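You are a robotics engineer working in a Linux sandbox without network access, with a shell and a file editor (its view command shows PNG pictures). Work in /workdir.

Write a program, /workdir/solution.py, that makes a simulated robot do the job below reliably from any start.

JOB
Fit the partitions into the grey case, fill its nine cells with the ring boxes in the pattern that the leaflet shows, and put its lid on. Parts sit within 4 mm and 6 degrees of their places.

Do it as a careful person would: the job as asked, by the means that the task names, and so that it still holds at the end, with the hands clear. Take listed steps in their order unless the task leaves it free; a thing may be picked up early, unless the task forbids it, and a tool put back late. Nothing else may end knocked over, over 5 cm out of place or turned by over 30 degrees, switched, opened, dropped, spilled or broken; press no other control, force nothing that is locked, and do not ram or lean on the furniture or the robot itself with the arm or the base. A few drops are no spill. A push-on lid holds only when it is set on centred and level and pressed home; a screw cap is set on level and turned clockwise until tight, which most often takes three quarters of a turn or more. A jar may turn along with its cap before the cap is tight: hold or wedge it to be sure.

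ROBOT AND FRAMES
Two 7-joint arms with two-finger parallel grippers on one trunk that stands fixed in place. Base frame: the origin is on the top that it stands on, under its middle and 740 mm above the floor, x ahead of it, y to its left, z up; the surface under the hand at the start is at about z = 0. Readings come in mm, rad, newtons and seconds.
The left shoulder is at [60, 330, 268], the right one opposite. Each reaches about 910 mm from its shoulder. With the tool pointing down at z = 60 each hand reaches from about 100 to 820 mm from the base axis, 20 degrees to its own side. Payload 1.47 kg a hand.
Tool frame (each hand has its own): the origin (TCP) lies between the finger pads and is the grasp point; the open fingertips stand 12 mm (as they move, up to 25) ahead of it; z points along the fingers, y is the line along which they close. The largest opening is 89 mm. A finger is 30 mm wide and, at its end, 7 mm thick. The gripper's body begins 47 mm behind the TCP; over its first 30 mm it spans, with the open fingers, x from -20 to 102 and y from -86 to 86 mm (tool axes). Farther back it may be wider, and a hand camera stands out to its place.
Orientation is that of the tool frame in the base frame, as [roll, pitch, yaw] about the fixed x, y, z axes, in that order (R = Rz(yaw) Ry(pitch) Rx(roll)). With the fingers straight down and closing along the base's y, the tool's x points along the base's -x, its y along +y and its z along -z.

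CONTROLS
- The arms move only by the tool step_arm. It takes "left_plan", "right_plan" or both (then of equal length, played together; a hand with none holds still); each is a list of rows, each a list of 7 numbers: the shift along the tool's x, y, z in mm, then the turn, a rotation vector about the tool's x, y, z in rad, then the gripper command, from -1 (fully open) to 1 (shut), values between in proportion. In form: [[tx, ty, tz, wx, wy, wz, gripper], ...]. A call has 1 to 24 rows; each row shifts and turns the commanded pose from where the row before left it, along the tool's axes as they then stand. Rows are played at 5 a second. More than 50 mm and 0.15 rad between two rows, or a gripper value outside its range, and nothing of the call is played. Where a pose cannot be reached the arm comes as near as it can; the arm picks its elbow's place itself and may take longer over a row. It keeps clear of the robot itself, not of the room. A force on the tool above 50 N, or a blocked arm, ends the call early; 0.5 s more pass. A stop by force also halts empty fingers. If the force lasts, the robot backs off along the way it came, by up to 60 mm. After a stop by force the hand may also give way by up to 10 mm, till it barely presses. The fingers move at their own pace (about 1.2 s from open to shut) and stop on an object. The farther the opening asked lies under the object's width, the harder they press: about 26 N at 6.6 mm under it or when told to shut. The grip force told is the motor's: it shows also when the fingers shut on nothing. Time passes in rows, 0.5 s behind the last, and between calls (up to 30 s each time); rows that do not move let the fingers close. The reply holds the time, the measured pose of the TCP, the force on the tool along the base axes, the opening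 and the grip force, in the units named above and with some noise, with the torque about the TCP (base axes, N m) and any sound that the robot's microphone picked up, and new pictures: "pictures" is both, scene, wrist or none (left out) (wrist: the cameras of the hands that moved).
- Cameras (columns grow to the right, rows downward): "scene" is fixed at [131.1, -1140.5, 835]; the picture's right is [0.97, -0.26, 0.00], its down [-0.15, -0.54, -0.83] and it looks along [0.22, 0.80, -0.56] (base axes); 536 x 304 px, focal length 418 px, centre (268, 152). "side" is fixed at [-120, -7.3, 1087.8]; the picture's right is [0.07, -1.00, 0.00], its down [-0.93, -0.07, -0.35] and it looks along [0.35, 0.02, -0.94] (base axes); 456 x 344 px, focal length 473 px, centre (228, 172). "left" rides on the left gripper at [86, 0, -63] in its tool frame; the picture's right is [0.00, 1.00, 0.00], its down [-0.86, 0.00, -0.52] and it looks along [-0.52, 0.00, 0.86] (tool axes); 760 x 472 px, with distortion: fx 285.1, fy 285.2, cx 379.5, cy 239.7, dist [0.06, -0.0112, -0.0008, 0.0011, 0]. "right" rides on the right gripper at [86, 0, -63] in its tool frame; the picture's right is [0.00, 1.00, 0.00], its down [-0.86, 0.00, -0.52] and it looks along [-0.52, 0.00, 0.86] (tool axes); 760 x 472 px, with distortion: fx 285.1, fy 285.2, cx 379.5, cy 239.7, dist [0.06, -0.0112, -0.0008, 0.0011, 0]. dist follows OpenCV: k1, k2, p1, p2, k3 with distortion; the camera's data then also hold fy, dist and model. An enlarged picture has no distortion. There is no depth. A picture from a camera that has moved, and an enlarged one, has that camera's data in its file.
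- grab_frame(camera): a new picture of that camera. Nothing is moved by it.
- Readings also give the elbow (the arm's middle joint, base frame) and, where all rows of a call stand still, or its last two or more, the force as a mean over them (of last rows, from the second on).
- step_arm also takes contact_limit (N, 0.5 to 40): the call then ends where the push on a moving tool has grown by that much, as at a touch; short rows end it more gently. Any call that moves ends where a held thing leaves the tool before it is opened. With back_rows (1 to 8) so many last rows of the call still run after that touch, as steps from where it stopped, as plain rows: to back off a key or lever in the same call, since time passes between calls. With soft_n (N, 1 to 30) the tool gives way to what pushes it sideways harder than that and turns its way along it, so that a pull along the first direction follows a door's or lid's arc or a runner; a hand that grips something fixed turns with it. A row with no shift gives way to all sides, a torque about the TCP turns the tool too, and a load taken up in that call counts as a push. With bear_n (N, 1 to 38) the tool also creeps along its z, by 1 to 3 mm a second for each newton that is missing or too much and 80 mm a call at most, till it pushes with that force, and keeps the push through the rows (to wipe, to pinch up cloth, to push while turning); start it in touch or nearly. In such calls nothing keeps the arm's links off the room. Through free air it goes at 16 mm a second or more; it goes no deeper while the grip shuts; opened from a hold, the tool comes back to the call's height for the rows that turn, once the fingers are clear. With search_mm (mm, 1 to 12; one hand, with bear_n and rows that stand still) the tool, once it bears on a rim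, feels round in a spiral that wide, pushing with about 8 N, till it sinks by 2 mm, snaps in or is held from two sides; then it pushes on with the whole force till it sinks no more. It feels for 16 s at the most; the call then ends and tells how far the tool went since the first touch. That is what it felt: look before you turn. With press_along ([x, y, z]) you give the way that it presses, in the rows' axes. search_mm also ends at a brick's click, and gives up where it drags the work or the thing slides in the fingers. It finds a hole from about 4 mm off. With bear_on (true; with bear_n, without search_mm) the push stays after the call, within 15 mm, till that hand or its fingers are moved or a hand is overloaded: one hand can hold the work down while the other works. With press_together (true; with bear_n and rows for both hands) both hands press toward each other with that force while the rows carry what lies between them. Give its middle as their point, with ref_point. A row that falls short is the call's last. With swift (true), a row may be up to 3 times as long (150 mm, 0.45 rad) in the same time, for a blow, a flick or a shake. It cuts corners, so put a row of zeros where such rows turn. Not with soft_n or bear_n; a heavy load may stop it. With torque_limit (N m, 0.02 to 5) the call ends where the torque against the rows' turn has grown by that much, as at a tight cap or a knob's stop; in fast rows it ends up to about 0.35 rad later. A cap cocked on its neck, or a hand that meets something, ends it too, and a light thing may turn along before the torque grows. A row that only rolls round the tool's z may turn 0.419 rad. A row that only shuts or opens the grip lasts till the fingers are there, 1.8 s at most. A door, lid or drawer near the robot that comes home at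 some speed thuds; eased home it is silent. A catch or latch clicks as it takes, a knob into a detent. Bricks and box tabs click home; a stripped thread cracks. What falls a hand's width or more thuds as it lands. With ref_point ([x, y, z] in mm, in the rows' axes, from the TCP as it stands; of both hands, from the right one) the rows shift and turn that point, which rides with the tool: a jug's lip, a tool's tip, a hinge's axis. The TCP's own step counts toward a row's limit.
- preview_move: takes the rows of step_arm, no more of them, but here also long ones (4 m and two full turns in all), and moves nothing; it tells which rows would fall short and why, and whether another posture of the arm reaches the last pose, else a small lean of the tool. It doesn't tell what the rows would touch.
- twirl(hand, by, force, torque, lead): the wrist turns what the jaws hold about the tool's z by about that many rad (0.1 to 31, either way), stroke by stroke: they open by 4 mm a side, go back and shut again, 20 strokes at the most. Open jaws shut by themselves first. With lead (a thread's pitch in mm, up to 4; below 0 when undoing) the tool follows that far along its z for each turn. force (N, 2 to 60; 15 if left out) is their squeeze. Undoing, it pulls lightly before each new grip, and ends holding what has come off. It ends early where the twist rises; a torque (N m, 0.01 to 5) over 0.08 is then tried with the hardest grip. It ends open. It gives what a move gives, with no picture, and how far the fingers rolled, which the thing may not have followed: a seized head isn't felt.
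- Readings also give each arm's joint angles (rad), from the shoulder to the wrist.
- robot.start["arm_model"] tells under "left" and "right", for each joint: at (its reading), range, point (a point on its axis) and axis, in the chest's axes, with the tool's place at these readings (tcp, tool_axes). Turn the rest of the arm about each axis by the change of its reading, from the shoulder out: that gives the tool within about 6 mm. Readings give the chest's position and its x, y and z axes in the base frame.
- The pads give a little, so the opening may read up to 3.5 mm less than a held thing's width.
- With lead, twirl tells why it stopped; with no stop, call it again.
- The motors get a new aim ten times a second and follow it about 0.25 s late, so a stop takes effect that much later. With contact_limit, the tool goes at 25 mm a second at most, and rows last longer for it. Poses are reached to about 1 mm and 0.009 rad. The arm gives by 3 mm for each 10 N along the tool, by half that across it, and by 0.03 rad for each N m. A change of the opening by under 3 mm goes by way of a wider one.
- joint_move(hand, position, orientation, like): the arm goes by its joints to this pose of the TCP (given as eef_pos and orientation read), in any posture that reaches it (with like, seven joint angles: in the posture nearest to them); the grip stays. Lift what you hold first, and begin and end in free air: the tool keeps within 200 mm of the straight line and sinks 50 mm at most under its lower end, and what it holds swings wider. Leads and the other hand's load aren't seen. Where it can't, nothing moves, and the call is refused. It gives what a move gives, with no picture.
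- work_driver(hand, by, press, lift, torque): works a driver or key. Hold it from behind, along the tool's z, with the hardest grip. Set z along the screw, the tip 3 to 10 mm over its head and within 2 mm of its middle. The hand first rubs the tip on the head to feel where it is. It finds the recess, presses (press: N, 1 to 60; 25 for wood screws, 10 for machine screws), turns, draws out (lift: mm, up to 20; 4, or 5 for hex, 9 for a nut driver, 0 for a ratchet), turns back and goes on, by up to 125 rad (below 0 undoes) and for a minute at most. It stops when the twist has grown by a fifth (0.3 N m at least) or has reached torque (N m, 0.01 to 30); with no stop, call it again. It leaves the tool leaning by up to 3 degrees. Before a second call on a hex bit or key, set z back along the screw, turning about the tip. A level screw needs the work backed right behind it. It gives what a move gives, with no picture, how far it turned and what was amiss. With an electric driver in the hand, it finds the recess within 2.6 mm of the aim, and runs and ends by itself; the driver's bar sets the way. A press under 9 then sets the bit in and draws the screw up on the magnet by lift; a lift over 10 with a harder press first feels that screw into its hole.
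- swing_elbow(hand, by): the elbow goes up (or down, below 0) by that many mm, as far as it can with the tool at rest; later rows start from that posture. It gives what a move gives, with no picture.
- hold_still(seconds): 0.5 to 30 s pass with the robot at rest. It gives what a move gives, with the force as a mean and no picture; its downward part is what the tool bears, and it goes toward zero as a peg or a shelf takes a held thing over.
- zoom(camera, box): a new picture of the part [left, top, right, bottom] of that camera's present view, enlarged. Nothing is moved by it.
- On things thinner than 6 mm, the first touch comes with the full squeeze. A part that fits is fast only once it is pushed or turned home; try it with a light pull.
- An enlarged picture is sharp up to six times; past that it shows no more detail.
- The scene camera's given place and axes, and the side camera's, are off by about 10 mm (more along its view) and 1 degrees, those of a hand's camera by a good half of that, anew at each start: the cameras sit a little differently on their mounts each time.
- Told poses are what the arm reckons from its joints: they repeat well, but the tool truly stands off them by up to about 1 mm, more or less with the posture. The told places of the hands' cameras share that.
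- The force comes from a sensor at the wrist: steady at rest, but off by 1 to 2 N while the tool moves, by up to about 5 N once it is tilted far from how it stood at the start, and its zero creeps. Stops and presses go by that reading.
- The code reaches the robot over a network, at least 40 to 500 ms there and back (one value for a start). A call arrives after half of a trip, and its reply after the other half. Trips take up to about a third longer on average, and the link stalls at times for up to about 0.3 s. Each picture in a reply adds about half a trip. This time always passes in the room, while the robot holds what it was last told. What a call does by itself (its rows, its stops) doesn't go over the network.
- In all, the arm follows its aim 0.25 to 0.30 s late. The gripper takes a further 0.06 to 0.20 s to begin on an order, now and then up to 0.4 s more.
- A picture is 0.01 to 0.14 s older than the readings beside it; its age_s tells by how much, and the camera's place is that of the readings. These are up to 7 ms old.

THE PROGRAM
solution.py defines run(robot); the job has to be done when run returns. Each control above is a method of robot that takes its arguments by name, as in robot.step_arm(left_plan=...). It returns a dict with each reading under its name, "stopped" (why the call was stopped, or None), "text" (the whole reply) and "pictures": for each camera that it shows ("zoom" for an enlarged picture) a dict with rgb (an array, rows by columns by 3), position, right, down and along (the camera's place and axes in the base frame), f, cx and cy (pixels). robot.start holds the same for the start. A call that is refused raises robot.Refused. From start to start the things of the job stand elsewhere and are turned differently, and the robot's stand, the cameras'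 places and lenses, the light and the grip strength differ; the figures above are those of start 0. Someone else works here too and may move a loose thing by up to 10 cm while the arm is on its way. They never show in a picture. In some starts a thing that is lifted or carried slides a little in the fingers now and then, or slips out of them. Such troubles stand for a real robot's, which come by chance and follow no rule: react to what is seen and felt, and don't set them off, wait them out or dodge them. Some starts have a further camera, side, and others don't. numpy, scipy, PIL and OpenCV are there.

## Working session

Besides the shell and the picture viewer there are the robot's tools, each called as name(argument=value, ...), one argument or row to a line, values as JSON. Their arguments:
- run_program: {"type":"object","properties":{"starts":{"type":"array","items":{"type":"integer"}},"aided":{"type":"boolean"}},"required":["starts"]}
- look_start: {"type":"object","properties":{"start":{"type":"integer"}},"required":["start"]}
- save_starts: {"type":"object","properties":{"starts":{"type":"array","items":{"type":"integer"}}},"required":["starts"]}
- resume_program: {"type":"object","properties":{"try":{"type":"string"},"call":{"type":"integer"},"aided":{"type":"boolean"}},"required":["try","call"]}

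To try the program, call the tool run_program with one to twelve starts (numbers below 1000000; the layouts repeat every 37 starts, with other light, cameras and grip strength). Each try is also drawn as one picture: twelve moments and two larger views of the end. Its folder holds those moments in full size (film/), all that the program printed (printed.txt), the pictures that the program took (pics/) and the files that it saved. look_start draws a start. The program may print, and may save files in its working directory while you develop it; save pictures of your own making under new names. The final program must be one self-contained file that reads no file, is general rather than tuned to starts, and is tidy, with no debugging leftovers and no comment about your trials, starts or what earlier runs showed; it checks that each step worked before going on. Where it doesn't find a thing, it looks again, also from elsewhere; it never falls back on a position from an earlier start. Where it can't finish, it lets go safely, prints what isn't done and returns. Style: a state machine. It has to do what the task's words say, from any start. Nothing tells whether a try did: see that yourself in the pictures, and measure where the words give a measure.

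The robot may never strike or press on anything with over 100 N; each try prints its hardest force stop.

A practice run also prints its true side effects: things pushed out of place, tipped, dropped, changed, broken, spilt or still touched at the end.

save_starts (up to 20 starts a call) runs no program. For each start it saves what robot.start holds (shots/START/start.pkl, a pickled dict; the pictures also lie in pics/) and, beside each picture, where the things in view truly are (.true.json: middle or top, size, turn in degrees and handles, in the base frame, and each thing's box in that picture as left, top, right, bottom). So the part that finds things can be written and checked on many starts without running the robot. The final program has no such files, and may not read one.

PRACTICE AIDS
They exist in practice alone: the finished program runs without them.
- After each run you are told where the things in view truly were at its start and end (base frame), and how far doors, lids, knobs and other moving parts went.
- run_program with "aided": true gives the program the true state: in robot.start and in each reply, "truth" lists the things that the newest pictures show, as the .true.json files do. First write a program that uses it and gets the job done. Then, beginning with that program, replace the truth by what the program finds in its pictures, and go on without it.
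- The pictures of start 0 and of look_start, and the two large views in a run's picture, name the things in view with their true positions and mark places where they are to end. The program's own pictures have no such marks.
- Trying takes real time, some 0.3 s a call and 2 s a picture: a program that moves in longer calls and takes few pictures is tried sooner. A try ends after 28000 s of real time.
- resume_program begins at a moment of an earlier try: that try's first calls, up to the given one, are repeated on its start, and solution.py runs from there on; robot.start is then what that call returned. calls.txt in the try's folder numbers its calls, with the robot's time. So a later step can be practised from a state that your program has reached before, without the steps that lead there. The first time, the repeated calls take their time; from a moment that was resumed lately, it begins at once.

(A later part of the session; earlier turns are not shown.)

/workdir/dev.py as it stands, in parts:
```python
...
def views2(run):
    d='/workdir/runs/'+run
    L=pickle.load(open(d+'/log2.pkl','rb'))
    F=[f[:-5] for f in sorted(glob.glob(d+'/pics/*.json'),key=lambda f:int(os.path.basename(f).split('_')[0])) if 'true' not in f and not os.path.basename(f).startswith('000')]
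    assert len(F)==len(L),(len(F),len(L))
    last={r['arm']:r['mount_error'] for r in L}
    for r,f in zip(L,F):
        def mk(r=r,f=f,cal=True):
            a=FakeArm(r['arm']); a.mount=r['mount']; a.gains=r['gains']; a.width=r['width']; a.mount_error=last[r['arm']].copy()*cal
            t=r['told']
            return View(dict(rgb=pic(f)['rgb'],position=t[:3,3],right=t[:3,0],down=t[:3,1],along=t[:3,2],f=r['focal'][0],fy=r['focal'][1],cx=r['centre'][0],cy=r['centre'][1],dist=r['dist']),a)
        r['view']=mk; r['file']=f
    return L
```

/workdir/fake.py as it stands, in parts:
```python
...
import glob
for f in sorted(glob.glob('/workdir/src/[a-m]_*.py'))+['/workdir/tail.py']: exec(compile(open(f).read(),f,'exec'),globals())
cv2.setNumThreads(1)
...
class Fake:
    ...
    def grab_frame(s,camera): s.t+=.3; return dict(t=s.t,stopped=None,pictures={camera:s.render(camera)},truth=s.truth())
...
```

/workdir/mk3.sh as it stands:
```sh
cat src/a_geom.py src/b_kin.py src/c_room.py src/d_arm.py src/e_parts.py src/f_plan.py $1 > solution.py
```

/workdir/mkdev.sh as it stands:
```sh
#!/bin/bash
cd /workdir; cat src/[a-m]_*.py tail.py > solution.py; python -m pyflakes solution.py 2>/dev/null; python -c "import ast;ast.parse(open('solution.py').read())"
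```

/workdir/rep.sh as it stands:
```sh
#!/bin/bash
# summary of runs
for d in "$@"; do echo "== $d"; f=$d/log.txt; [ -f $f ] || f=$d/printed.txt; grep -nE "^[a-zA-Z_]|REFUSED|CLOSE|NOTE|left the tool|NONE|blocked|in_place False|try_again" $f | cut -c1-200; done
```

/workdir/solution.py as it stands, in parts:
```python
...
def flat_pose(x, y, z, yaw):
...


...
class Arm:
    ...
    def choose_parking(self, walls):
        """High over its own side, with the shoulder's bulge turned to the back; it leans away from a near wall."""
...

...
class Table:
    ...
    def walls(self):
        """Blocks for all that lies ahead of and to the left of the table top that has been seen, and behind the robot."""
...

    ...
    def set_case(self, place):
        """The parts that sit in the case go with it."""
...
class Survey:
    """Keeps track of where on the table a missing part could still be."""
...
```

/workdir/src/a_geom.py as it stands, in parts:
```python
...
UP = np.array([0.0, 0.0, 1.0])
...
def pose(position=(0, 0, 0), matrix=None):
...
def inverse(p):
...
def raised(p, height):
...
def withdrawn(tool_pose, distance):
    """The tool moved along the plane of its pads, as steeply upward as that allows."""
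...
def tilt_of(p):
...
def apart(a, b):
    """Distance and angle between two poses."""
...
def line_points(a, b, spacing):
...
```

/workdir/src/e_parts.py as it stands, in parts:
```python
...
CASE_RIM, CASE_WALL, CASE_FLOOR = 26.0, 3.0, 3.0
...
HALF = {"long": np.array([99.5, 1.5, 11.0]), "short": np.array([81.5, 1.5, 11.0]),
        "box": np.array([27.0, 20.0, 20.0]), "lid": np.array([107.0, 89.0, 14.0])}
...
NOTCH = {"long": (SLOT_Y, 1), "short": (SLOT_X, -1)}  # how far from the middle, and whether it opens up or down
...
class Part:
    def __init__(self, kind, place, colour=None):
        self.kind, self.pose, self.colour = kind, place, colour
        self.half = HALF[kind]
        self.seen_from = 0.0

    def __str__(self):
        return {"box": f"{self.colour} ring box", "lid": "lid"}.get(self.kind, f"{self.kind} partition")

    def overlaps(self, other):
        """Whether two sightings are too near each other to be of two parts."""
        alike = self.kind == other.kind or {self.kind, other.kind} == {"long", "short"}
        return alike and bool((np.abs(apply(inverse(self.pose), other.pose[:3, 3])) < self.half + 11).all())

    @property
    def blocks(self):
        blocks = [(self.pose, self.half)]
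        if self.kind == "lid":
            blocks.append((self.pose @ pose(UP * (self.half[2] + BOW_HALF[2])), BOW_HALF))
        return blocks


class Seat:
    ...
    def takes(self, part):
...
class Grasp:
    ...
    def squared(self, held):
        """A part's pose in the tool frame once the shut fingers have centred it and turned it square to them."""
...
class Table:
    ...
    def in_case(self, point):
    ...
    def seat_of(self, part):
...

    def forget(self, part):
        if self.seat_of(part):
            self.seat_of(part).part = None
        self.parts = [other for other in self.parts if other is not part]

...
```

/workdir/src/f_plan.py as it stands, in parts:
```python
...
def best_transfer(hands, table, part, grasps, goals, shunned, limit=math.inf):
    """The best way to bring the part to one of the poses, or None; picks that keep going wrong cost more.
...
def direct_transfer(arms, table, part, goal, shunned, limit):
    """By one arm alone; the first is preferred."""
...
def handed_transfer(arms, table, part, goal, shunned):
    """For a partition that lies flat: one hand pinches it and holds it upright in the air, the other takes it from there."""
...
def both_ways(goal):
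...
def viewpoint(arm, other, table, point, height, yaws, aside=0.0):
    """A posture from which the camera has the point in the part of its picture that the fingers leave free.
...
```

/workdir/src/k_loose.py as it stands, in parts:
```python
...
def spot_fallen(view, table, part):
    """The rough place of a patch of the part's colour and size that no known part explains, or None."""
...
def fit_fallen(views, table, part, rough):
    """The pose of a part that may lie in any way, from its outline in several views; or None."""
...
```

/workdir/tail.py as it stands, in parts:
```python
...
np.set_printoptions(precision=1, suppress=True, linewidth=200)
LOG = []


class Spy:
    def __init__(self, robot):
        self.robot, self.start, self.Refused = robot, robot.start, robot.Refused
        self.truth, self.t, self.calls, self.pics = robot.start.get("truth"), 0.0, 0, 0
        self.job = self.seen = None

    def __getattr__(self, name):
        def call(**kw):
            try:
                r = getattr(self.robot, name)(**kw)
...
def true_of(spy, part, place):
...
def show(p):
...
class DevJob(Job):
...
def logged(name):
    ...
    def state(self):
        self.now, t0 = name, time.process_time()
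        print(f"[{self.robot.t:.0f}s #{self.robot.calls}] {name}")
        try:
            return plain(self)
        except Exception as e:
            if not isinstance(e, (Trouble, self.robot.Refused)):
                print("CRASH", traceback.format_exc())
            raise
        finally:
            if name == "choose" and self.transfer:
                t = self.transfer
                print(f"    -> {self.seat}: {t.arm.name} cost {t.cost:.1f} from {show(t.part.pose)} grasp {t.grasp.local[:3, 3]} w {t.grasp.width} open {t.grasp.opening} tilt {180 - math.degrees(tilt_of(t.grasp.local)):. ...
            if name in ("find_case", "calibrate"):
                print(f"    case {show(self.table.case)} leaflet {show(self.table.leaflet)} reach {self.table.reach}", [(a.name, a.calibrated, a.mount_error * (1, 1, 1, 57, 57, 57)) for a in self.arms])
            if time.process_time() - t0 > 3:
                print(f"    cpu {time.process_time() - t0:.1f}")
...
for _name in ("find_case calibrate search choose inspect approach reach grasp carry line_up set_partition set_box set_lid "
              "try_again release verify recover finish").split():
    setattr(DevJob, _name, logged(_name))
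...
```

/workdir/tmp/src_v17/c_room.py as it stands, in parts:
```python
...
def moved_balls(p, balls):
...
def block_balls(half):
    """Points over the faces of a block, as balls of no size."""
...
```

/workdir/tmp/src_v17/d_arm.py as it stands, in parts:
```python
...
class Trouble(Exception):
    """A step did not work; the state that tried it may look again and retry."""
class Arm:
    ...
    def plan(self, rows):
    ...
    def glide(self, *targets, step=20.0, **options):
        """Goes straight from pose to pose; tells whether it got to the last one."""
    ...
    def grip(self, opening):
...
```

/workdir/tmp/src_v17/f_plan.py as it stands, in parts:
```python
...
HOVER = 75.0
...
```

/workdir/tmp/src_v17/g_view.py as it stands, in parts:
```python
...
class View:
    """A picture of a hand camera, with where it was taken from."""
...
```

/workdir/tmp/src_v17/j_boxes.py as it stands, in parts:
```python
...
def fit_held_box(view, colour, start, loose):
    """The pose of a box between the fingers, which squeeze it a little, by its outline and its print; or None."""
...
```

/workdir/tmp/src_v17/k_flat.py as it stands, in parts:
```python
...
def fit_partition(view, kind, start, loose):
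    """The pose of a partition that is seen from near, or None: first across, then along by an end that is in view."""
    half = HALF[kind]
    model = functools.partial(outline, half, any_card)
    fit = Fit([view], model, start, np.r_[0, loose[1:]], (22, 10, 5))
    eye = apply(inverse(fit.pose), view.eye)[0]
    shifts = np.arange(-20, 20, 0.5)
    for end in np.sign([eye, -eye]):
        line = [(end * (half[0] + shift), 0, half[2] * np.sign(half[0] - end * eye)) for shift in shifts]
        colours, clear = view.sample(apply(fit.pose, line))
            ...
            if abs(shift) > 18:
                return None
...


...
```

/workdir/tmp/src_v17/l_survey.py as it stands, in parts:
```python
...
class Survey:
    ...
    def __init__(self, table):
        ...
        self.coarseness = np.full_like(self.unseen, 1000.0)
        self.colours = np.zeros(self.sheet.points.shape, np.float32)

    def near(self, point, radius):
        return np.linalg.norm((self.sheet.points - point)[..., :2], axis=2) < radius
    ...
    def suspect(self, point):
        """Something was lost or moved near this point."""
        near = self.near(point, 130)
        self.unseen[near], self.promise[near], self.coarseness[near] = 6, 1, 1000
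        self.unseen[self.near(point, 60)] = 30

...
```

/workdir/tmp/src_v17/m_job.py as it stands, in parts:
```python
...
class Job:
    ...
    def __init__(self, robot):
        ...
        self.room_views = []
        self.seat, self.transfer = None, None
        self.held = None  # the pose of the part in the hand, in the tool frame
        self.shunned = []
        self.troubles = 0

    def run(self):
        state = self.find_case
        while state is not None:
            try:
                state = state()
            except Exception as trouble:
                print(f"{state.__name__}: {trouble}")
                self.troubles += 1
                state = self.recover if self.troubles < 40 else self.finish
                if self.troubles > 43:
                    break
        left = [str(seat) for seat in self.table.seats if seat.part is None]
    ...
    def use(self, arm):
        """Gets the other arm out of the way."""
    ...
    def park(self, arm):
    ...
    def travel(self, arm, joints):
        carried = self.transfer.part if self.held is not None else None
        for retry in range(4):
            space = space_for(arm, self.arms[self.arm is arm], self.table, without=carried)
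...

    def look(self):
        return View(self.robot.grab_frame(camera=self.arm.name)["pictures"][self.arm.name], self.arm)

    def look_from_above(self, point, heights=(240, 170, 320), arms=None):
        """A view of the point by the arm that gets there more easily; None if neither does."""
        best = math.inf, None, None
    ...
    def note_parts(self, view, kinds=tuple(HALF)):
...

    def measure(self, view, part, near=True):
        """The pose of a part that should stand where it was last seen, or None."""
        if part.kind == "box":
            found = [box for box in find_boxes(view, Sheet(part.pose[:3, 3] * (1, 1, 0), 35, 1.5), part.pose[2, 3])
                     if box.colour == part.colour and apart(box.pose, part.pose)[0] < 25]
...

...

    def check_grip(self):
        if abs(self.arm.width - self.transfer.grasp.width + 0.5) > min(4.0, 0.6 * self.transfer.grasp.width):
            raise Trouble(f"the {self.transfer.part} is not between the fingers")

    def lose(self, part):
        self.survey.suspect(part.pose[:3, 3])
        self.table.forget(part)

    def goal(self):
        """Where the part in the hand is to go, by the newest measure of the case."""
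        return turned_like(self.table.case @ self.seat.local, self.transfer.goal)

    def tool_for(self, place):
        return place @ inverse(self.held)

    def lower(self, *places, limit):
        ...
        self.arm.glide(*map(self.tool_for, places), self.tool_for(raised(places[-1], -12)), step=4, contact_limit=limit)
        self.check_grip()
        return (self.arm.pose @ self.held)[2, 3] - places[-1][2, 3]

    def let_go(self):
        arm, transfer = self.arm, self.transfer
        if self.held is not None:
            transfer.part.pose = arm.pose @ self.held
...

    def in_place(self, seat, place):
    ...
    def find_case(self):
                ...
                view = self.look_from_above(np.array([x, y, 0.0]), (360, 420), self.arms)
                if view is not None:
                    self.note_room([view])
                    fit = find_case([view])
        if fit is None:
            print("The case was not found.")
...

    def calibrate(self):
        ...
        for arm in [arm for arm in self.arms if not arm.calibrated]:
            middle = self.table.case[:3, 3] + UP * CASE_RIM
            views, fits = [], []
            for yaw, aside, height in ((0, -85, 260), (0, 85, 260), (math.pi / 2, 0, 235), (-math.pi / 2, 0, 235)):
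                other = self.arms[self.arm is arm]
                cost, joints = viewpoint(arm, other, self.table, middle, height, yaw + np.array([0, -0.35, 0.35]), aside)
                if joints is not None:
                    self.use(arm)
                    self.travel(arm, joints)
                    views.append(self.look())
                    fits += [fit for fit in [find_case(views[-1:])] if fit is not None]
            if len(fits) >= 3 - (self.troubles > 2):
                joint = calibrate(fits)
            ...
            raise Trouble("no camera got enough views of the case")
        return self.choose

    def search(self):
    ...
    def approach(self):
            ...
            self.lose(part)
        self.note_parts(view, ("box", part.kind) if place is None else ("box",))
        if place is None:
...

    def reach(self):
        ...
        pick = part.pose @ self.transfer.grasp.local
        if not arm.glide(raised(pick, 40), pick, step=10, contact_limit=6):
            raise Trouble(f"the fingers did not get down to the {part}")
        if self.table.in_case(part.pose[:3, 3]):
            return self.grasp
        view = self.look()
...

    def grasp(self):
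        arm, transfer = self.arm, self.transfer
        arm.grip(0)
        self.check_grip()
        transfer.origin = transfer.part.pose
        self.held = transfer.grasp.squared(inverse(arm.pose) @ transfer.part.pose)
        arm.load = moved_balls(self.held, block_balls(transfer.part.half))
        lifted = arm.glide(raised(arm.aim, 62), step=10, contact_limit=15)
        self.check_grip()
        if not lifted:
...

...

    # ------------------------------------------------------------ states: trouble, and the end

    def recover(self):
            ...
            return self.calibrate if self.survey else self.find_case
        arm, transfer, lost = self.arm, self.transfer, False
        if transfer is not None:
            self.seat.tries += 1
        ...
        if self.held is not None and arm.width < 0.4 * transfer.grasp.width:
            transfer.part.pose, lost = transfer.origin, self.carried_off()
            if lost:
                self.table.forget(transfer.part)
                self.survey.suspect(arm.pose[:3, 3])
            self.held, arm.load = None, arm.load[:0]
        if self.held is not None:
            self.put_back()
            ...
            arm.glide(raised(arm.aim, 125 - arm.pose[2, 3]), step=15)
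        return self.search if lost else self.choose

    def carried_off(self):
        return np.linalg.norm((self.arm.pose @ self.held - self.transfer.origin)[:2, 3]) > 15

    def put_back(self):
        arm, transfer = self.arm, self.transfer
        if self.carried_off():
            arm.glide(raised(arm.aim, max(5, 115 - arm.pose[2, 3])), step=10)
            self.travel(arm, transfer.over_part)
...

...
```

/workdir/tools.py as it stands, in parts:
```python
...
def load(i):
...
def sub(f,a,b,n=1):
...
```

```bash
cd /workdir && python - <<'E'
from tools import *
f='m_job.py'
sub(f,'''        carried = self.transfer.part if self.held is not None else None
''','''        carried = self.transfer.part if len(arm.load) else None
''')
sub(f,'''    def look(self):
        return View(self.robot.grab_frame(camera=self.arm.name)["pictures"][self.arm.name], self.arm)
''','''    def look(self, arm=None):
        arm = arm or self.arm
        return View(self.robot.grab_frame(camera=arm.name)["pictures"][arm.name], arm)

    def look_round(self, arm, point, height):
        """Views of the point from up to four sides."""
        views = []
        for yaw, aside, higher in ((0, -85, 25), (0, 85, 25), (math.pi / 2, 0, 0), (-math.pi / 2, 0, 0)):
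            yaws = yaw + np.array([0, -0.35, 0.35])
            _, joints = viewpoint(arm, self.arms[self.arm is arm], self.table, point, height + higher, yaws, aside)
            if joints is not None:
                self.use(arm)
                self.travel(arm, joints)
                views.append(self.look())
        return views
''')
sub(f,'''            middle = self.table.case[:3, 3] + UP * CASE_RIM
            views, fits = [], []
            for yaw, aside, height in ((0, -85, 260), (0, 85, 260), (math.pi / 2, 0, 235), (-math.pi / 2, 0, 235)):
                other = self.arms[self.arm is arm]
                cost, joints = viewpoint(arm, other, self.table, middle, height, yaw + np.array([0, -0.35, 0.35]), aside)
                if joints is not None:
                    self.use(arm)
                    self.travel(arm, joints)
                    views.append(self.look())
                    fits += [fit for fit in [find_case(views[-1:])] if fit is not None]
''','''            views = self.look_round(arm, self.table.case[:3, 3] + UP * CASE_RIM, 235)
            fits = [fit for fit in (find_case([view]) for view in views) if fit is not None]
''')
sub(f,'''    def measure(self, view, part, near=True):
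        """The pose of a part that should stand where it was last seen, or None."""
        if part.kind == "box":
''','''    def measure(self, view, part):
        """The pose of a part that should stand where it was last seen, or None."""
        if part.kind == "box" and tilt_of(part.pose) > 0.15:
            place = fit_held_box(view, part.colour, part.pose, (2, 2, 2, 0.03, 0.03, 0.03))
        elif part.kind == "box":
''')
sub(f,'''    def lose(self, part):
        self.survey.suspect(part.pose[:3, 3])
        self.table.forget(part)
''','''    def lose(self, part):
        self.survey.suspect(part.pose[:3, 3])
        self.table.forget(part)
        for seat in self.table.seats:
            seat.searches *= not seat.takes(part)

    def take_hold(self):
        self.held = self.transfer.grasp.squared(inverse(self.arm.pose) @ self.transfer.part.pose)
        self.arm.load = moved_balls(self.held, block_balls(self.transfer.part.half))
''')
sub(f,'''        if view is not None:
            self.note_parts(view)
        return self.choose
''','''        if view is None:
            return self.choose
        self.note_parts(view, ("box", "lid") if self.survey.disturbed else tuple(HALF))
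        if self.survey.disturbed and self.seat.kind != "lid" and self.table.missing(self.seat):
            self.sighting = view, spot_fallen(view, self.table, Part(self.seat.kind, None, self.seat.colour))
            return self.choose if self.sighting[1] is None else self.examine
        return self.choose

    def examine(self):
        """Looks at a fallen part from several sides to learn how it lies."""
        (view, rough), part = self.sighting, Part(self.seat.kind, None, self.seat.colour)
        views = [view] + self.look_round(view.arm, rough[:3, 3], 180)
        for view in views[1:]:
            self.note_parts(view, ("box",))
        if len(views) > 1 and self.table.missing(self.seat):
            part.pose = fit_fallen(views, self.table, part, rough)
            self.table.parts += [] if part.pose is None else [part]
        return self.choose
''')
sub(f,'''        self.seat, self.transfer = None, None
''','''        self.sighting = None  # a view, and the place in it of what may be a fallen part
        self.seat, self.transfer = None, None
''')
sub(f,'''            self.transfer = None
            loose = [part for part in self.table.parts if self.seat.takes(part) and not self.table.seat_of(part)]
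            goal = self.table.case @ self.seat.local
            near = [part for part in loose if apart(part.pose, goal)[0] < 28]
            if near and self.in_place(self.seat, near[0].pose):
                self.seat.part = near[0]
                return self.choose
            for part in near or loose:
                limit = self.transfer.cost if self.transfer else math.inf
                self.transfer = best_transfer(self.arms, self.table, part, both_ways(goal), self.shunned, limit) or self.transfer
            if self.transfer:
                return self.inspect if self.seat.kind == "lid" else self.approach
            if self.seat.searches < 3:
                return self.search
        return self.search if stage else self.finish
''','''            self.transfer, goal = None, self.table.case @ self.seat.local
            loose = self.table.loose(self.seat)
            near = [part for part in loose if apart(part.pose, goal)[0] < 28]
            if near and self.in_place(self.seat, near[0].pose):
                self.seat.part = near[0]
                return self.choose
            if self.table.missing(self.seat) and self.seat.searches < 3:
                return self.search
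            fallen = [part for part in loose if tilt_of(part.pose) > 0.15]
            self.transfer = self.plan(near, goal) if near else self.plan(fallen, goal) or self.plan(loose, goal)
            if self.transfer:
                return self.inspect if self.seat.kind == "lid" else self.pinch_up if self.transfer.onward else self.approach
            if self.seat.searches < 3:
                return self.search
        return self.search if stage else self.finish
''')
sub(f,'''    def check_grip(self):''','''    def plan(self, parts, goal):
        """The best transfer of one of the parts, or None."""
        best = None
        for part in parts:
            best = direct_transfer(self.arms, self.table, part, goal, self.shunned, best.cost if best else math.inf) or best
        for part in parts:
            if best is None and part.kind in NOTCH and tilt_of(part.pose) > 0.4:
                best = handed_transfer(self.arms, self.table, part, goal, self.shunned)
        return best

    def check_grip(self):''')
sub(f,'''("box", part.kind) if place is None else ("box",))''','''("box", "lid") if place is None else ("box",))''')
sub(f,'''        if not arm.glide(raised(pick, 40), pick, step=10, contact_limit=6):
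            raise Trouble(f"the fingers did not get down to the {part}")
        if self.table.in_case(part.pose[:3, 3]):
''','''        if not arm.glide(withdrawn(pick, 40), pick, step=10, contact_limit=6):
            raise Trouble(f"the fingers did not get down to the {part}")
        if self.table.in_case(part.pose[:3, 3]) or tilt_of(part.pose) > 0.15:
''')
sub(f,'''        self.held = transfer.grasp.squared(inverse(arm.pose) @ transfer.part.pose)
        arm.load = moved_balls(self.held, block_balls(transfer.part.half))
''','''        self.take_hold()
''')
sub(f,'''        self.check_grip()
        return self.line_up

    def line_up''','''        self.check_grip()
        return self.hand_over if self.transfer.onward else self.line_up

    def line_up''')
sub(f,'''    # ------------------------------------------------------------ states: trouble, and the end
''','''    # ------------------------------------------------------------ states: a partition that lies flat

    def pinch_up(self):
        """Feels down beside both long edges to what the partition lies on."""
        arm, transfer = self.transfer.arm, self.transfer
        self.use(arm)
        arm.grip(transfer.grasp.opening)
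        self.travel(arm, transfer.over_part)
        pick = transfer.part.pose @ transfer.grasp.local
        if arm.glide(raised(pick, 40), raised(pick, 22), step=10, contact_limit=5):
            arm.glide(raised(pick, -6), step=1.5, contact_limit=3)
        if arm.pose[2, 3] > pick[2, 3] + 2.5:
            raise Trouble(f"the fingers did not get down beside the {transfer.part}")
        return self.grasp

    def hand_over(self):
        (giver, taker), part, onward = self.arms, self.transfer.part, self.transfer.onward
        part.pose = giver.pose @ self.held
        taker.grip(30)
        self.travel(taker, onward.over_part)
        place = fit_partition(self.look(taker), part.kind, part.pose, (0, 5, 0, 0, 0, 0.06))
        part.pose = part.pose if place is None else place
        pick = part.pose @ onward.grasp.local
        if taker.glide(raised(pick, 40), pick, step=10, contact_limit=6):
            taker.grip(0)
        if not 1.2 < taker.width < 8:
            taker.grip(30)
            taker.glide(raised(taker.aim, HOVER), step=15)
            self.park(taker)
            raise Trouble(f"the {taker.name} hand did not get hold of the {part}")
        giver.grip(40)
        giver.load = giver.load[:0]
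        onward.origin, onward.over_part = onward.goal, onward.over_goal
        self.arms.reverse()
        self.transfer = onward
        self.take_hold()
        giver.glide(giver.aim @ pose((0, 0, -60)), step=15)
        self.park(giver)
        self.check_grip()
        return self.carry

    # ------------------------------------------------------------ states: trouble, and the end
''')
sub(f,'''        arm, transfer, lost = self.arm, self.transfer, False
''','''        arm, transfer = self.arm, self.transfer
''')
sub(f,'''            transfer.part.pose, lost = transfer.origin, self.carried_off()
            if lost:
                self.table.forget(transfer.part)
                self.survey.suspect(arm.pose[:3, 3])
            self.held, arm.load = None, arm.load[:0]
''','''            for point in line_points(transfer.origin[:3, 3], arm.pose[:3, 3], 80):
                self.survey.suspect(point)
            transfer.part.pose = transfer.origin
            self.lose(transfer.part)
            self.held, arm.load = None, arm.load[:0]
''')
sub(f,'''        return self.search if lost else self.choose

    def carried_off(self):
        return np.linalg.norm((self.arm.pose @ self.held - self.transfer.origin)[:2, 3]) > 15
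''','''        return self.choose
''')
sub(f,'''        if self.carried_off():
''','''        if np.linalg.norm((arm.pose @ self.held - transfer.origin)[:2, 3]) > 15:
''')
sub(f,'''        arm.grip(0)
        self.check_grip()
        transfer.origin = transfer.part.pose
        self.take_hold()
''','''        arm.grip(0)
        if not self.gripping:
            self.lose(transfer.part)
        self.check_grip()
        transfer.origin = transfer.part.pose
        self.take_hold()
''')
sub(f,'''    def check_grip(self):
        if abs(self.arm.width - self.transfer.grasp.width + 0.5) > min(4.0, 0.6 * self.transfer.grasp.width):
''','''    @property
    def gripping(self):
        return abs(self.arm.width - self.transfer.grasp.width + 0.5) < min(4.0, 0.6 * self.transfer.grasp.width)

    def check_grip(self):
        if not self.gripping:
''')
sub('e_parts.py','''    def forget(self, part):''','''    def loose(self, seat):
        """The known parts that would suit the seat and have none yet."""
        return [part for part in self.parts if seat.takes(part) and not self.seat_of(part)]

    def missing(self, seat):
        return sum(map(seat.takes, self.parts)) < sum(map(seat.takes, self.seats))

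    def forget(self, part):''')
sub('l_survey.py','''        self.colours = np.zeros(self.sheet.points.shape, np.float32)
''','''        self.colours = np.zeros(self.sheet.points.shape, np.float32)
        self.disturbed = False
''')
sub('l_survey.py','''        near = self.near(point, 130)
''','''        near, self.disturbed = self.near(point, 130), True
''')
sub('k_flat.py','''    for end in np.sign([eye, -eye]):
''','''    for end in np.sign([eye, -eye]) if loose[0] else ():
''')
s=open('tail.py').read()
s=s.replace('''    def look(self):
        view = super().look()
        self.robot.pics += 1
        LOG.append(dict(arm=self.arm.name, tool=view.tool, width=view.width, mount=self.arm.mount, mount_error=self.arm.mount_error.copy(),
                        gains=self.arm.gains,''','''    def look(self, arm=None):
        view = super().look(arm)
        arm = view.arm
        self.robot.pics += 1
        LOG.append(dict(arm=arm.name, tool=view.tool, width=view.width, mount=arm.mount, mount_error=arm.mount_error.copy(),
                        known=[(p.kind, p.colour, p.pose) for p in self.table.parts], leaflet=self.table.leaflet, fence=self.table.fence,
                        gains=arm.gains,''')
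s=s.replace('"try_again release verify recover finish"','"try_again release verify recover finish examine pinch_up hand_over"')
s=s.replace('''            if name in ("find_case", "calibrate"):''','''            if name == "choose" and self.transfer and self.transfer.onward:
                t = self.transfer.onward
                print(f"       onward {t.arm.name} meeting {show(self.transfer.goal)} grasp {t.grasp.local[:3, 3]} tilt {180 - math.degrees(tilt_of(t.grasp.local)):.0f}")
            if name == "search" and self.sighting:
                print("    sighting", show(self.sighting[1]))
            if name == "examine":
                p = self.table.parts[-1]
                print(f"    last part {p} {show(p.pose)} {true_of(self.robot, p, p.pose)}", [(x["centre"], x["tilt"]) for x in self.robot.truth or [] if x["name"].startswith(str(p))])
            if name in ("find_case", "calibrate"):''')
open('tail.py','w').write(s)
E
./mkdev.sh
```

```text
(no output)
```

run_program(
  starts=[198],
  aided=true,
)

```text
start 198: the program ran to its end; ended at 692 s after 359 calls; force stops 0; side effects: none; picture: runs/030_start198/film.png
truly, at the start (base frame, mm): long partition middle [229.0, -115.0, 17.0], turned -90.0 degrees; short partition middle [297.0, -115.0, 17.0], turned -90.0 degrees; long partition middle [263.0, -115.0, 17.0], turned -90.0 degrees; short partition middle [331.0, -115.0, 17.0], turned -90.0 degrees; red ring box middle [282.0, 347.0, 20.0], turned 89.0 degrees; green ring box middle [389.0, 368.0, 20.0], turned 24.0 degrees; blue ring box middle [146.0, 501.0, 20.0], turned 27.0 degrees; cream ring box middle [201.0, 190.0, 20.0], turned 113.0 degrees; yellow ring box middle [423.0, 452.0, 20.0], turned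 -70.0 degrees; cream ring box middle [561.0, 532.0, 20.0], turned 63.0 degrees; blue ring box middle [473.0, 315.0, 20.0], turned 92.0 degrees; green ring box middle [359.0, 289.0, 20.0], turned -143.0 degrees; red ring box middle [268.0, 500.0, 20.0], turned 163.0 degrees; window lid middle [505.0, -156.0, 24.0], turned -157.0 degrees; trade case middle [365.0, 140.0, 13.0], turned -90.0 degrees; case leaflet middle [624.0, 220.0, 133.0], turned -90.0 degrees
truly, at the end (base frame, mm): long partition middle [338.0, 139.0, 14.0], turned -90.0 degrees; short partition middle [366.0, 173.0, 14.0], turned 0.0 degrees; long partition middle [394.0, 139.0, 14.0], turned -90.0 degrees; short partition middle [366.0, 105.0, 14.0], turned 0.0 degrees; red ring box middle [311.0, 209.0, 23.0], turned 90.0 degrees; green ring box middle [422.0, 141.0, 23.0], turned -90.0 degrees; blue ring box middle [310.0, 69.0, 23.0], turned -90.0 degrees; cream ring box middle [367.0, 71.0, 23.0], turned 90.0 degrees; yellow ring box middle [368.0, 139.0, 23.0], turned -90.0 degrees; cream ring box middle [367.0, 207.0, 23.0], turned 90.0 degrees; blue ring box middle [421.0, 205.0, 23.0], turned 90.0 degrees; green ring box middle [310.0, 137.0, 23.0], turned -90.0 degrees; red ring box middle [424.0, 70.0, 23.0], turned 90.0 degrees; window lid middle [366.0, 139.0, 41.0], turned -90.0 degrees
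grasp: the short partition is not between the fingers
verify: the red ring box does not sit right
verify: the green ring box does not sit right
The case is packed and its lid is on.
END t 692 calls 359 pics 95 cpu 76 box offs [2.2 2.  2.2 1.  2.  1.  2.2 2.  2.2]
```

```bash
cd /workdir && ./rep.sh runs/030_start198; awk '/short partition at \(0, -34\)/{p=1} p' runs/030_start198/log.txt | head -110 | cut -c1-230
```

```text
== runs/030_start198
149:    #78 stopped step_arm: stopped in row 6 (left hand): the held thing left the tool; the commanded pose is now the measured one pos [ 332.1 -118.4   84.1] F [ 0.4  0.1 -0.2] w 0.0
150:grasp: the short partition is not between the fingers
293:    in_place False: [-3.3 -0.2  0. ] yaw 0.4 tilt 0.0
294:verify: the red ring box does not sit right
297:    in_place False: [-3.3 -0.2  0. ] yaw 0.4 tilt 0.0
463:    in_place False: [-3.1 -2.1  0. ] yaw -0.6 tilt 0.0
465:    in_place False: [-2.3 -3.6  0. ] yaw -2.0 tilt 0.0
477:    in_place False: [ 2.6 -1.2  0. ] yaw -0.1 tilt 0.0
481:    in_place False: [-3.1 -2.1  0. ] yaw -0.6 tilt 0.0
504:    in_place False: [-1.9 -3.2  0. ] yaw -2.1 tilt 0.0
525:    in_place False: [-4.6 -1.   0. ] yaw -0.3 tilt 0.0
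526:verify: the green ring box does not sit right
529:    in_place False: [-4.6 -1.   0. ] yaw -0.3 tilt 0.0
555:    in_place False: [ 3.4 -0.8  0. ] yaw -0.1 tilt 0.0
623:The case is packed and its lid is on.
624:END t 692 calls 359 pics 95 cpu 76 box offs [2.2 2.  2.2 1.  2.  1.  2.2 2.  2.2]
    -> short partition at (0, -34) in the case: left cost 1.4 from [ 332. -116.   17.] yaw -89.9 tilt 0.0 grasp [ 3.  -0.  21.7] w 3 open 14.0 tilt 0
[157s #70] approach
    pic 20 call 74 tool [ 331.9 -120.2  113.7]
    measure short partition: [ 331.9 -116.2   17. ] yaw -90.0 tilt 0.0 err [ 0.9 -1.2  0. ] yaw 0.0
    saw 0, known 13
[162s #74] reach
    pic 21 call 76 tool [ 331.6 -120.1   38.9]
    measure short partition: [ 331.6 -116.3   17. ] yaw -89.9 tilt 0.0 err [ 0.6 -1.3  0. ] yaw 0.1
[166s #76] grasp
    #78 stopped step_arm: stopped in row 6 (left hand): the held thing left the tool; the commanded pose is now the measured one pos [ 332.1 -118.4   84.1] F [ 0.4  0.1 -0.2] w 0.0
grasp: the short partition is not between the fingers
[172s #78] recover
[174s #80] choose
[174s #80] search
    pic 22 call 82 tool [ 317.1 -113.9  241.7]
    saw 1, known 12
      lid [ 507.2 -157.1   14. ] err [ 2.2 -1.1  0. ] yaw -0.1
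    sighting [ 338.7 -115.     0. ] yaw 90.0 tilt 0.0
[177s #82] examine
    pic 23 call 84 tool [ 330.5 -199.6  206.2]
    pic 24 call 86 tool [330.5 -29.3 206. ]
    pic 25 call 88 tool [ 337.9 -114.8  180.9]
    pic 26 call 90 tool [ 340.4 -116.2  181.1]
    saw 0, known 12
    saw 1, known 12
    saw 0, known 12
    saw 0, known 12
    last part short partition [ 332.3 -116.1   18.4] yaw 89.8 tilt 1.1 err [ 1.3 -1.1  1.4] yaw -0.2 [([366.0, 173.0, 14.0], 0), ([331.0, -115.0, 17.0], 0)]
    cpu 5.7
[191s #90] choose
    -> short partition at (0, -34) in the case: left cost 1.4 from [ 332.3 -116.1   18.4] yaw 89.8 tilt 1.1 grasp [-3.   0.  21.7] w 3 open 14.0 tilt 0
[191s #90] approach
    pic 27 call 93 tool [ 331.3 -119.8  115.3]
    measure short partition: [ 332.2 -116.2   18.4] yaw 89.7 tilt 1.1 err [ 1.2 -1.2  1.4] yaw -0.3
    saw 0, known 13
[202s #93] reach
    pic 28 call 95 tool [ 331.1 -119.6   40.5]
    measure short partition: [ 332.1 -116.3   18.4] yaw 89.8 tilt 1.1 err [ 1.1 -1.3  1.4] yaw -0.2
[206s #95] grasp
[212s #97] carry
[214s #98] line_up
    pic 29 call 100 tool [369.3 104.2  68.5]
    held: [366.1 104.6  46.4] yaw -179.8 tilt 0.2 err [ 2.1 -1.4  1.4] yaw 0.2 vs expected [ 0.6 -0.3  0. ] yaw 0.1 tilt 0.0
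    case ok True moved [ 0.3 -0. ] 0.00 err [ 1.6 -1.3] -0.05
[216s #100] set_partition
    #101 stopped step_arm: stopped in row 17 (left hand): the force on the tool changed by as much as was asked; the commanded pose now lies on the row's line, as far along as the tool got pos [370.6 104.9  37.8] F [0.2 1.1 0.8] w
    lowered: gap 1.7 F [0.2 1.1 0.8] T [-4.  8.  1.]
[220s #101] release
[224s #103] verify
    pic 30 call 105 tool [370.8 163.1  97.8]
    case ok True moved [ 0.1 -0.1] 0.15 err [ 0.7 -0.4] 0.10
    in_place True: [ 0.4 -0.4  2. ] yaw 0.1 tilt 0.1
[225s #105] choose
[225s #105] search
    pic 31 call 107 tool [ 158.2 -269.1  269.3]
    saw 0, known 13
    sighting None
[229s #107] choose
[229s #107] search
    pic 32 call 112 tool [-28.1 248.1 269.2]
    saw 2, known 13
      cream ring box [200.9 189.5  20. ] err [-0.1 -0.5  0. ] yaw -0.2
      red ring box [281.6 346.5  20. ] err [-0.4 -0.5  0. ] yaw -0.9
    sighting None
    cpu 3.2
[239s #112] choose
[239s #112] search
    pic 33 call 115 tool [160.5 503.2 240.5]
    saw 6, known 14
      blue ring box [146.5 500.7  20. ] err [ 0.5 -0.3  0. ] yaw -0.0
      green ring box [360.3 288.9  20. ] err [ 1.3 -0.1  0. ] yaw 0.2
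      red ring box [268.5 499.7  20. ] err [ 0.5 -0.3  0. ] yaw 0.3
      red ring box [282.8 347.2  20. ] err [0.8 0.2 0. ] yaw 0.0
      cream ring box [202.2 190.2  20. ] err [1.2 0.2 0. ] yaw 0.3
      green ring box [390.3 367.9  20. ] err [ 1.3 -0.1  0. ] yaw -0.2
    sighting None
[248s #115] choose
    -> blue ring box at (56, 68) in the case: left cost 1.1 from [474.  314.8  20. ] yaw 91.9 tilt 0.0 grasp [ 0.   0.  29.5] w 40.0 open 56.0 tilt 0
[248s #115] approach
    pic 34 call 119 tool [473.6 313.8 124.8]
    measure blue ring box: [473.6 314.5  20. ] yaw 92.1 tilt 0.0 err [ 0.6 -0.5  0. ] yaw 0.1
    saw 4, known 14
[255s #119] reach
    pic 35 call 121 tool [473.3 313.2  50.5]
[260s #121] grasp
[266s #123] carry
[267s #124] line_up
    pic 36 call 126 tool [422.4 205.9 104.9]
    held: [422.9 207.1  73.8] yaw 90.6 tilt 6.3 err [ 0.9  0.1 -1.2] yaw 0.6 vs expected [ 1.  -0.5 -1. ] yaw 0.3 tilt 6.4
    case ok True moved [-0.5 -0.1] -0.06 err [ 0.2 -0.5] 0.04
    pic 37 call 128 tool [420.9 207.8 106.7]
    held: [421.7 205.6  75.6] yaw 90.2 tilt 0.3 err [ 0.7 -0.4 -0.4] yaw 0.2 vs expected [ 0.1 -0.  -0.1] yaw 0.0 tilt 0.2
    case ok True moved [ 0.1 -0.1] 0.09 err [ 0.4 -0.6] 0.13
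[270s #128] set_box
    #129 stopped step_arm: stopped in row 16 (left hand): the force on the tool changed by as much as was asked; the commanded pose now lies on the row's line, as far along as the tool got pos [421.7 208.5  56. ] F [-0.1  0.   0.8
    lowered: gap 1.8 F [-0.1  0.   0.8] T [4. 3. 1.]
[274s #129] release
[278s #131] verify
    pic 38 call 132 tool [421.6 207.4 116.1]
    case ok True moved [0.2 0.1] -0.07 err [ 0.6 -0.5] 0.06
    measure blue ring box: [422.2 203.9  23. ] yaw 89.6 tilt 0.0 err [ 1.2 -0.1  0. ] yaw -0.4
    in_place True: [-2.6  0.3  0. ] yaw -0.5 tilt 0.0
[278s #132] choose
    -> green ring box at (56, 0) in the case: left cost 1.4 from [390.3 367.9  20. ] yaw 23.8 tilt 0.0 grasp [ 0.   0.  29.5] w 40.0 open 56.0 tilt 0
[278s #132] approach
    pic 39 call 136 tool [391.  366.5 124.7]
    measure green ring box: [389.7 367.3  20. ] yaw 23.8 tilt 0.0 err [ 0.7 -0.7  0. ] yaw -0.2
    saw 5, known 14
[283s #136] reach
    pic 40 call 138 tool [390.6 365.9  49.9]
```

```bash
cd /workdir && cat > mkresume.py <<'E'
"""python mkresume.py RUN PICINDEX SEATS_DONE x y stop : dev build that goes on from a resumed moment"""
from dev import *
import subprocess
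run,idx,done=sys.argv[1],int(sys.argv[2]),int(sys.argv[3]); spot=[float(sys.argv[4]),float(sys.argv[5]),0]; stop=int(sys.argv[6])
L=pickle.load(open(f'runs/{run}/log2.pkl','rb'))
cal={r['arm']:(r['mount_error'].tolist(),r['gains'].tolist()) for r in L[:idx+1]}
for h in cal: cal[h]=([r for r in L if r['arm']==h][-1]['mount_error'].tolist(),cal[h][1])
import re
line=[l for l in open(f'runs/{run}/log.txt') if 'leaflet' in l and 'reach' in l][-1]
nums=lambda s:[float(x) for x in re.findall(r'-?\d+\.?\d*',s)]
lf=nums(line.split('leaflet')[1].split('tilt')[0]); reach=nums(line.split('reach')[1].split(']')[0])
subprocess.run('./mkdev.sh')
open('solution.py','a').write(f'''

def resumed(self):
    self.now = "resumed"
    self.table.set_case(np.array({L[idx]['case'].tolist()}))
    self.table.leaflet, self.table.reach = flat_pose({lf[0]}, {lf[1]}, 0, math.radians({lf[3]})), np.array({reach})
    self.survey = Survey(self.table)
    for arm in self.arms:
        error, gains = {cal}[arm.name]
        arm.mount_error, arm.gains, arm.calibrated, arm.case = np.array(error), np.array(gains, np.float32), True, self.table.case
        arm.choose_parking(self.table.walls())
        arm.opening = arm.width
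    for seat in self.table.seats[:{done}]:
        seat.part = Part(seat.kind, self.table.case @ seat.local, seat.colour)
        self.table.parts.append(seat.part)
    self.table.fence = self.table.case[1, 3] - 480
    self.arms.sort(key=lambda arm: arm.pose[2, 3])
    self.survey.suspect(np.array({spot}))
    return self.choose


DevJob.find_case = resumed
STOP_AFTER = {stop}
''')
E
python - <<'E'
s=open('/workdir/tail.py').read()
s=s.replace('''        self.job = self.seen = None
''','''        self.job = self.seen = None
        if "left" not in (robot.start.get("pictures") or {}) or "right" not in robot.start["pictures"]:
            self.start = dict(robot.start, pictures={h: robot.grab_frame(camera=h)["pictures"][h] for h in ("left", "right")})
            LOG.extend([None, None])
''')
s=s.replace('''        print(f"[{self.robot.t:.0f}s #{self.robot.calls}] {name}")
''','''        print(f"[{self.robot.t:.0f}s #{self.robot.calls}] {name}")
        if name == "choose" and sum(seat.part is not None for seat in self.table.seats) >= STOP_AFTER:
            return None
''')
s=s.replace('LOG = []\n','LOG = []\nSTOP_AFTER = 99\n')
open('/workdir/tail.py','w').write(s)
s=open('/workdir/dev.py').read()
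s=s.replace('''    assert len(F)==len(L),(len(F),len(L))
    last={r['arm']:r['mount_error'] for r in L}
    for r,f in zip(L,F):
''','''    F=F[len(F)-len(L):]
    last={r['arm']:r['mount_error'] for r in L if r}
    for r,f in zip(L,F):
        if r is None: continue
''')
open('/workdir/dev.py','w').write(s)
E
python mkresume.py 025_start198 21 3 340 -100 4 && tail -22 solution.py | cut -c1-160
```

```text
def resumed(self):
    self.now = "resumed"
    self.table.set_case(np.array([[0.9999934869662755, -0.0036091584932263785, 0.0, 366.00564267965285], [0.0036091584932263785, 0.9999934869662755, 0.0, 139.05
    self.table.leaflet, self.table.reach = flat_pose(529.6, 222.0, 0, math.radians(0.0)), np.array([811.3, 733.2])
    self.survey = Survey(self.table)
    for arm in self.arms:
        error, gains = {'right': ([5.531803788157605, 5.72709648931998, -7.064388691470075, -0.001607143349697382, -0.0034930224863337993, -0.003521651240959738
        arm.mount_error, arm.gains, arm.calibrated, arm.case = np.array(error), np.array(gains, np.float32), True, self.table.case
        arm.choose_parking(self.table.walls())
        arm.opening = arm.width
    for seat in self.table.seats[:3]:
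        seat.part = Part(seat.kind, self.table.case @ seat.local, seat.colour)
        self.table.parts.append(seat.part)
    self.table.fence = self.table.case[1, 3] - 480
    self.arms.sort(key=lambda arm: arm.pose[2, 3])
    self.survey.suspect(np.array([340.0, -100.0, 0]))
    return self.choose


DevJob.find_case = resumed
STOP_AFTER = 4
```

resume_program(
  try="025_start198",
  call=79,
  aided=true,
)

```text
start 198: the program ran to its end; ended at 278 s after 39 calls; force stops 0; side effects: none; picture: runs/031_start198/film.png
truly, at the start (base frame, mm): long partition middle [229.0, -115.0, 17.0], turned -90.0 degrees; short partition middle [297.0, -115.0, 17.0], turned -90.0 degrees; long partition middle [263.0, -115.0, 17.0], turned -90.0 degrees; short partition middle [331.0, -115.0, 17.0], turned -90.0 degrees; red ring box middle [282.0, 347.0, 20.0], turned 89.0 degrees; green ring box middle [389.0, 368.0, 20.0], turned 24.0 degrees; blue ring box middle [146.0, 501.0, 20.0], turned 27.0 degrees; cream ring box middle [201.0, 190.0, 20.0], turned 113.0 degrees; yellow ring box middle [423.0, 452.0, 20.0], turned -70.0 degrees; cream ring box middle [561.0, 532.0, 20.0], turned 63.0 degrees; blue ring box middle [473.0, 315.0, 20.0], turned 92.0 degrees; green ring box middle [359.0, 289.0, 20.0], turned -143.0 degrees; red ring box middle [268.0, 500.0, 20.0], turned 163.0 degrees; window lid middle [505.0, -156.0, 24.0], turned -157.0 degrees; trade case middle [365.0, 140.0, 13.0], turned -90.0 degrees; case leaflet middle [624.0, 220.0, 133.0], turned -90.0 degrees
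truly, at the end (base frame, mm): long partition middle [338.0, 140.0, 14.0], turned -90.0 degrees; short partition middle [366.0, 173.0, 14.0], turned -180.0 degrees; long partition middle [393.0, 140.0, 14.0], turned -90.0 degrees; short partition middle [366.0, 106.0, 14.0], turned 0.0 degrees; red ring box middle [282.0, 347.0, 20.0], turned 89.0 degrees; green ring box middle [389.0, 368.0, 20.0], turned 24.0 degrees; blue ring box middle [146.0, 501.0, 20.0], turned 27.0 degrees; cream ring box middle [201.0, 190.0, 20.0], turned 113.0 degrees; yellow ring box middle [423.0, 452.0, 20.0], turned -70.0 degrees; cream ring box middle [561.0, 532.0, 20.0], turned 63.0 degrees; blue ring box middle [473.0, 315.0, 20.0], turned 92.0 degrees; green ring box middle [359.0, 289.0, 20.0], turned -143.0 degrees; red ring box middle [268.0, 500.0, 20.0], turned 163.0 degrees; window lid middle [505.0, -156.0, 24.0], turned -157.0 degrees; trade case middle [365.0, 140.0, 13.0], turned -90.0 degrees; case leaflet middle [624.0, 220.0, 133.0], turned -90.0 degrees
Not done: blue ring box at (56, 68) in the case; green ring box at (56, 0) in the case; red ring box at (56, -68) in the case; cream ring box at (0, 6
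END t 278 calls 37 pics 8 cpu 11
```

```bash
cd /workdir && cut -c1-260 runs/031_start198/log.txt; cat runs/031_start198/calls.txt | tail -40 | tr '\n' ';'
```

```text
[0s #0] choose
[0s #0] search
    pic 2 call 2 tool [ 328.3 -103.1  240.4]
    saw 1, known 4
      lid [ 506.8 -156.4   14. ] err [ 1.8 -0.4  0. ] yaw 0.1
    sighting [359.1 -96.9   0. ] yaw 90.0 tilt 0.0
[197s #2] examine
    pic 3 call 4 tool [ 352.8 -184.4  205.8]
    pic 4 call 6 tool [353.  -14.1 205.7]
    pic 5 call 8 tool [360.9 -95.  180.6]
    pic 6 call 10 tool [358.3 -99.7 180.1]
    saw 0, known 4
    saw 1, known 5
    saw 0, known 5
    saw 0, known 5
    last part short partition [357.6 -97.5   2.8] yaw 90.1 tilt 85.2 err [ 0.6 -0.5  0.8] yaw 0.1 [([366.0, 173.0, 14.0], 0), ([357.0, -97.0, 2.0], 90)]
    cpu 5.2
[212s #10] choose
    -> short partition at (0, -34) in the case: left cost 6.9 from [357.6 -97.5   2.8] yaw 90.1 tilt 85.2 grasp [67.4 23.5  2. ] w 22.0 open 32.0 tilt 85
       onward right meeting [330.   0. 170.] yaw 139.9 tilt 0.0 grasp [-3.   0.  21.7] tilt 0
[212s #10] pinch_up
    #14 stopped step_arm: stopped in row 18 (left hand): the force on the tool changed by as much as was asked; the commanded pose now lies on the row's line, as far along as the tool got pos [357.3 -30.2  25.2] F [0.1 0.5 0.5] w 32.0
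[232s #14] grasp
[237s #16] carry
[241s #18] hand_over
    pic 7 call 21 tool [333.3  -1.3 318.7]
[265s #29] carry
[266s #30] line_up
    pic 8 call 32 tool [370.1 105.3  67.8]
    held: [367.5 104.1  46.2] yaw -180.0 tilt 0.2 err [ 2.5 -0.9  0.2] yaw 0.0 vs expected [-0.1  1.3  0. ] yaw -0.1 tilt 0.0
    case ok True moved [ 1.1 -0.4] -0.22 err [ 1.1 -0.4] -0.01
[268s #32] set_partition
    #33 stopped step_arm: stopped in row 18 (right hand): the force on the tool changed by as much as was asked; the commanded pose now lies on the row's line, as far along as the tool got pos [369.7 106.6  35.3] F [ 0.3 -0.1  1.1] w 2.8
    lowered: gap -0.3 F [ 0.3 -0.1  1.1] T [ 3.  6. -2.]
[273s #33] release
[276s #35] verify
    pic 9 call 37 tool [369.6 166.6  95.3]
    case ok True moved [-0.2  0.8] 0.05 err [ 1.9 -0.5] 0.04
    in_place True: [0.2 0.1 0.7] yaw 0.1 tilt 0.4
[278s #37] choose
Not done: blue ring box at (56, 68) in the case; green ring box at (56, 0) in the case; red ring box at (56, -68) in the case; cream ring box at (0, 68) in the case; yellow ring box at (0, 0) in the case; cream ring box at (0, -68) in the case; red ring box at
END t 278 calls 37 pics 8 cpu 11 
79 192.6 s step_arm;80 192.8 s grab_frame;81 193.2 s grab_frame;82 197.3 s joint_move;83 197.5 s grab_frame;84 201.6 s joint_move;85 201.9 s grab_frame;86 203.7 s joint_move;87 203.9 s grab_frame;88 207.1 s joint_move;89 207.3 s grab_frame;90 212.0 s joint_move;91 212.2 s grab_frame;92 220.0 s step_arm;93 224.6 s joint_move;94 227.6 s step_arm;95 232.0 s step_arm;96 233.7 s step_arm;97 237.0 s step_arm;98 239.3 s joint_move;99 241.4 s joint_move;100 243.7 s step_arm;101 248.3 s joint_move;102 248.5 s grab_frame;103 252.5 s step_arm;104 254.2 s step_arm;105 255.8 s step_arm;106 257.4 s step_arm;107 258.7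 s joint_move;108 260.8 s joint_move;109 262.8 s joint_move;110 264.7 s joint_move;111 266.5 s joint_move;112 268.1 s step_arm;113 268.3 s grab_frame;114 272.9 s step_arm;115 274.5 s step_arm;116 276.1 s step_arm;117 277.6 s step_arm;118 277.8 s grab_frame;
```

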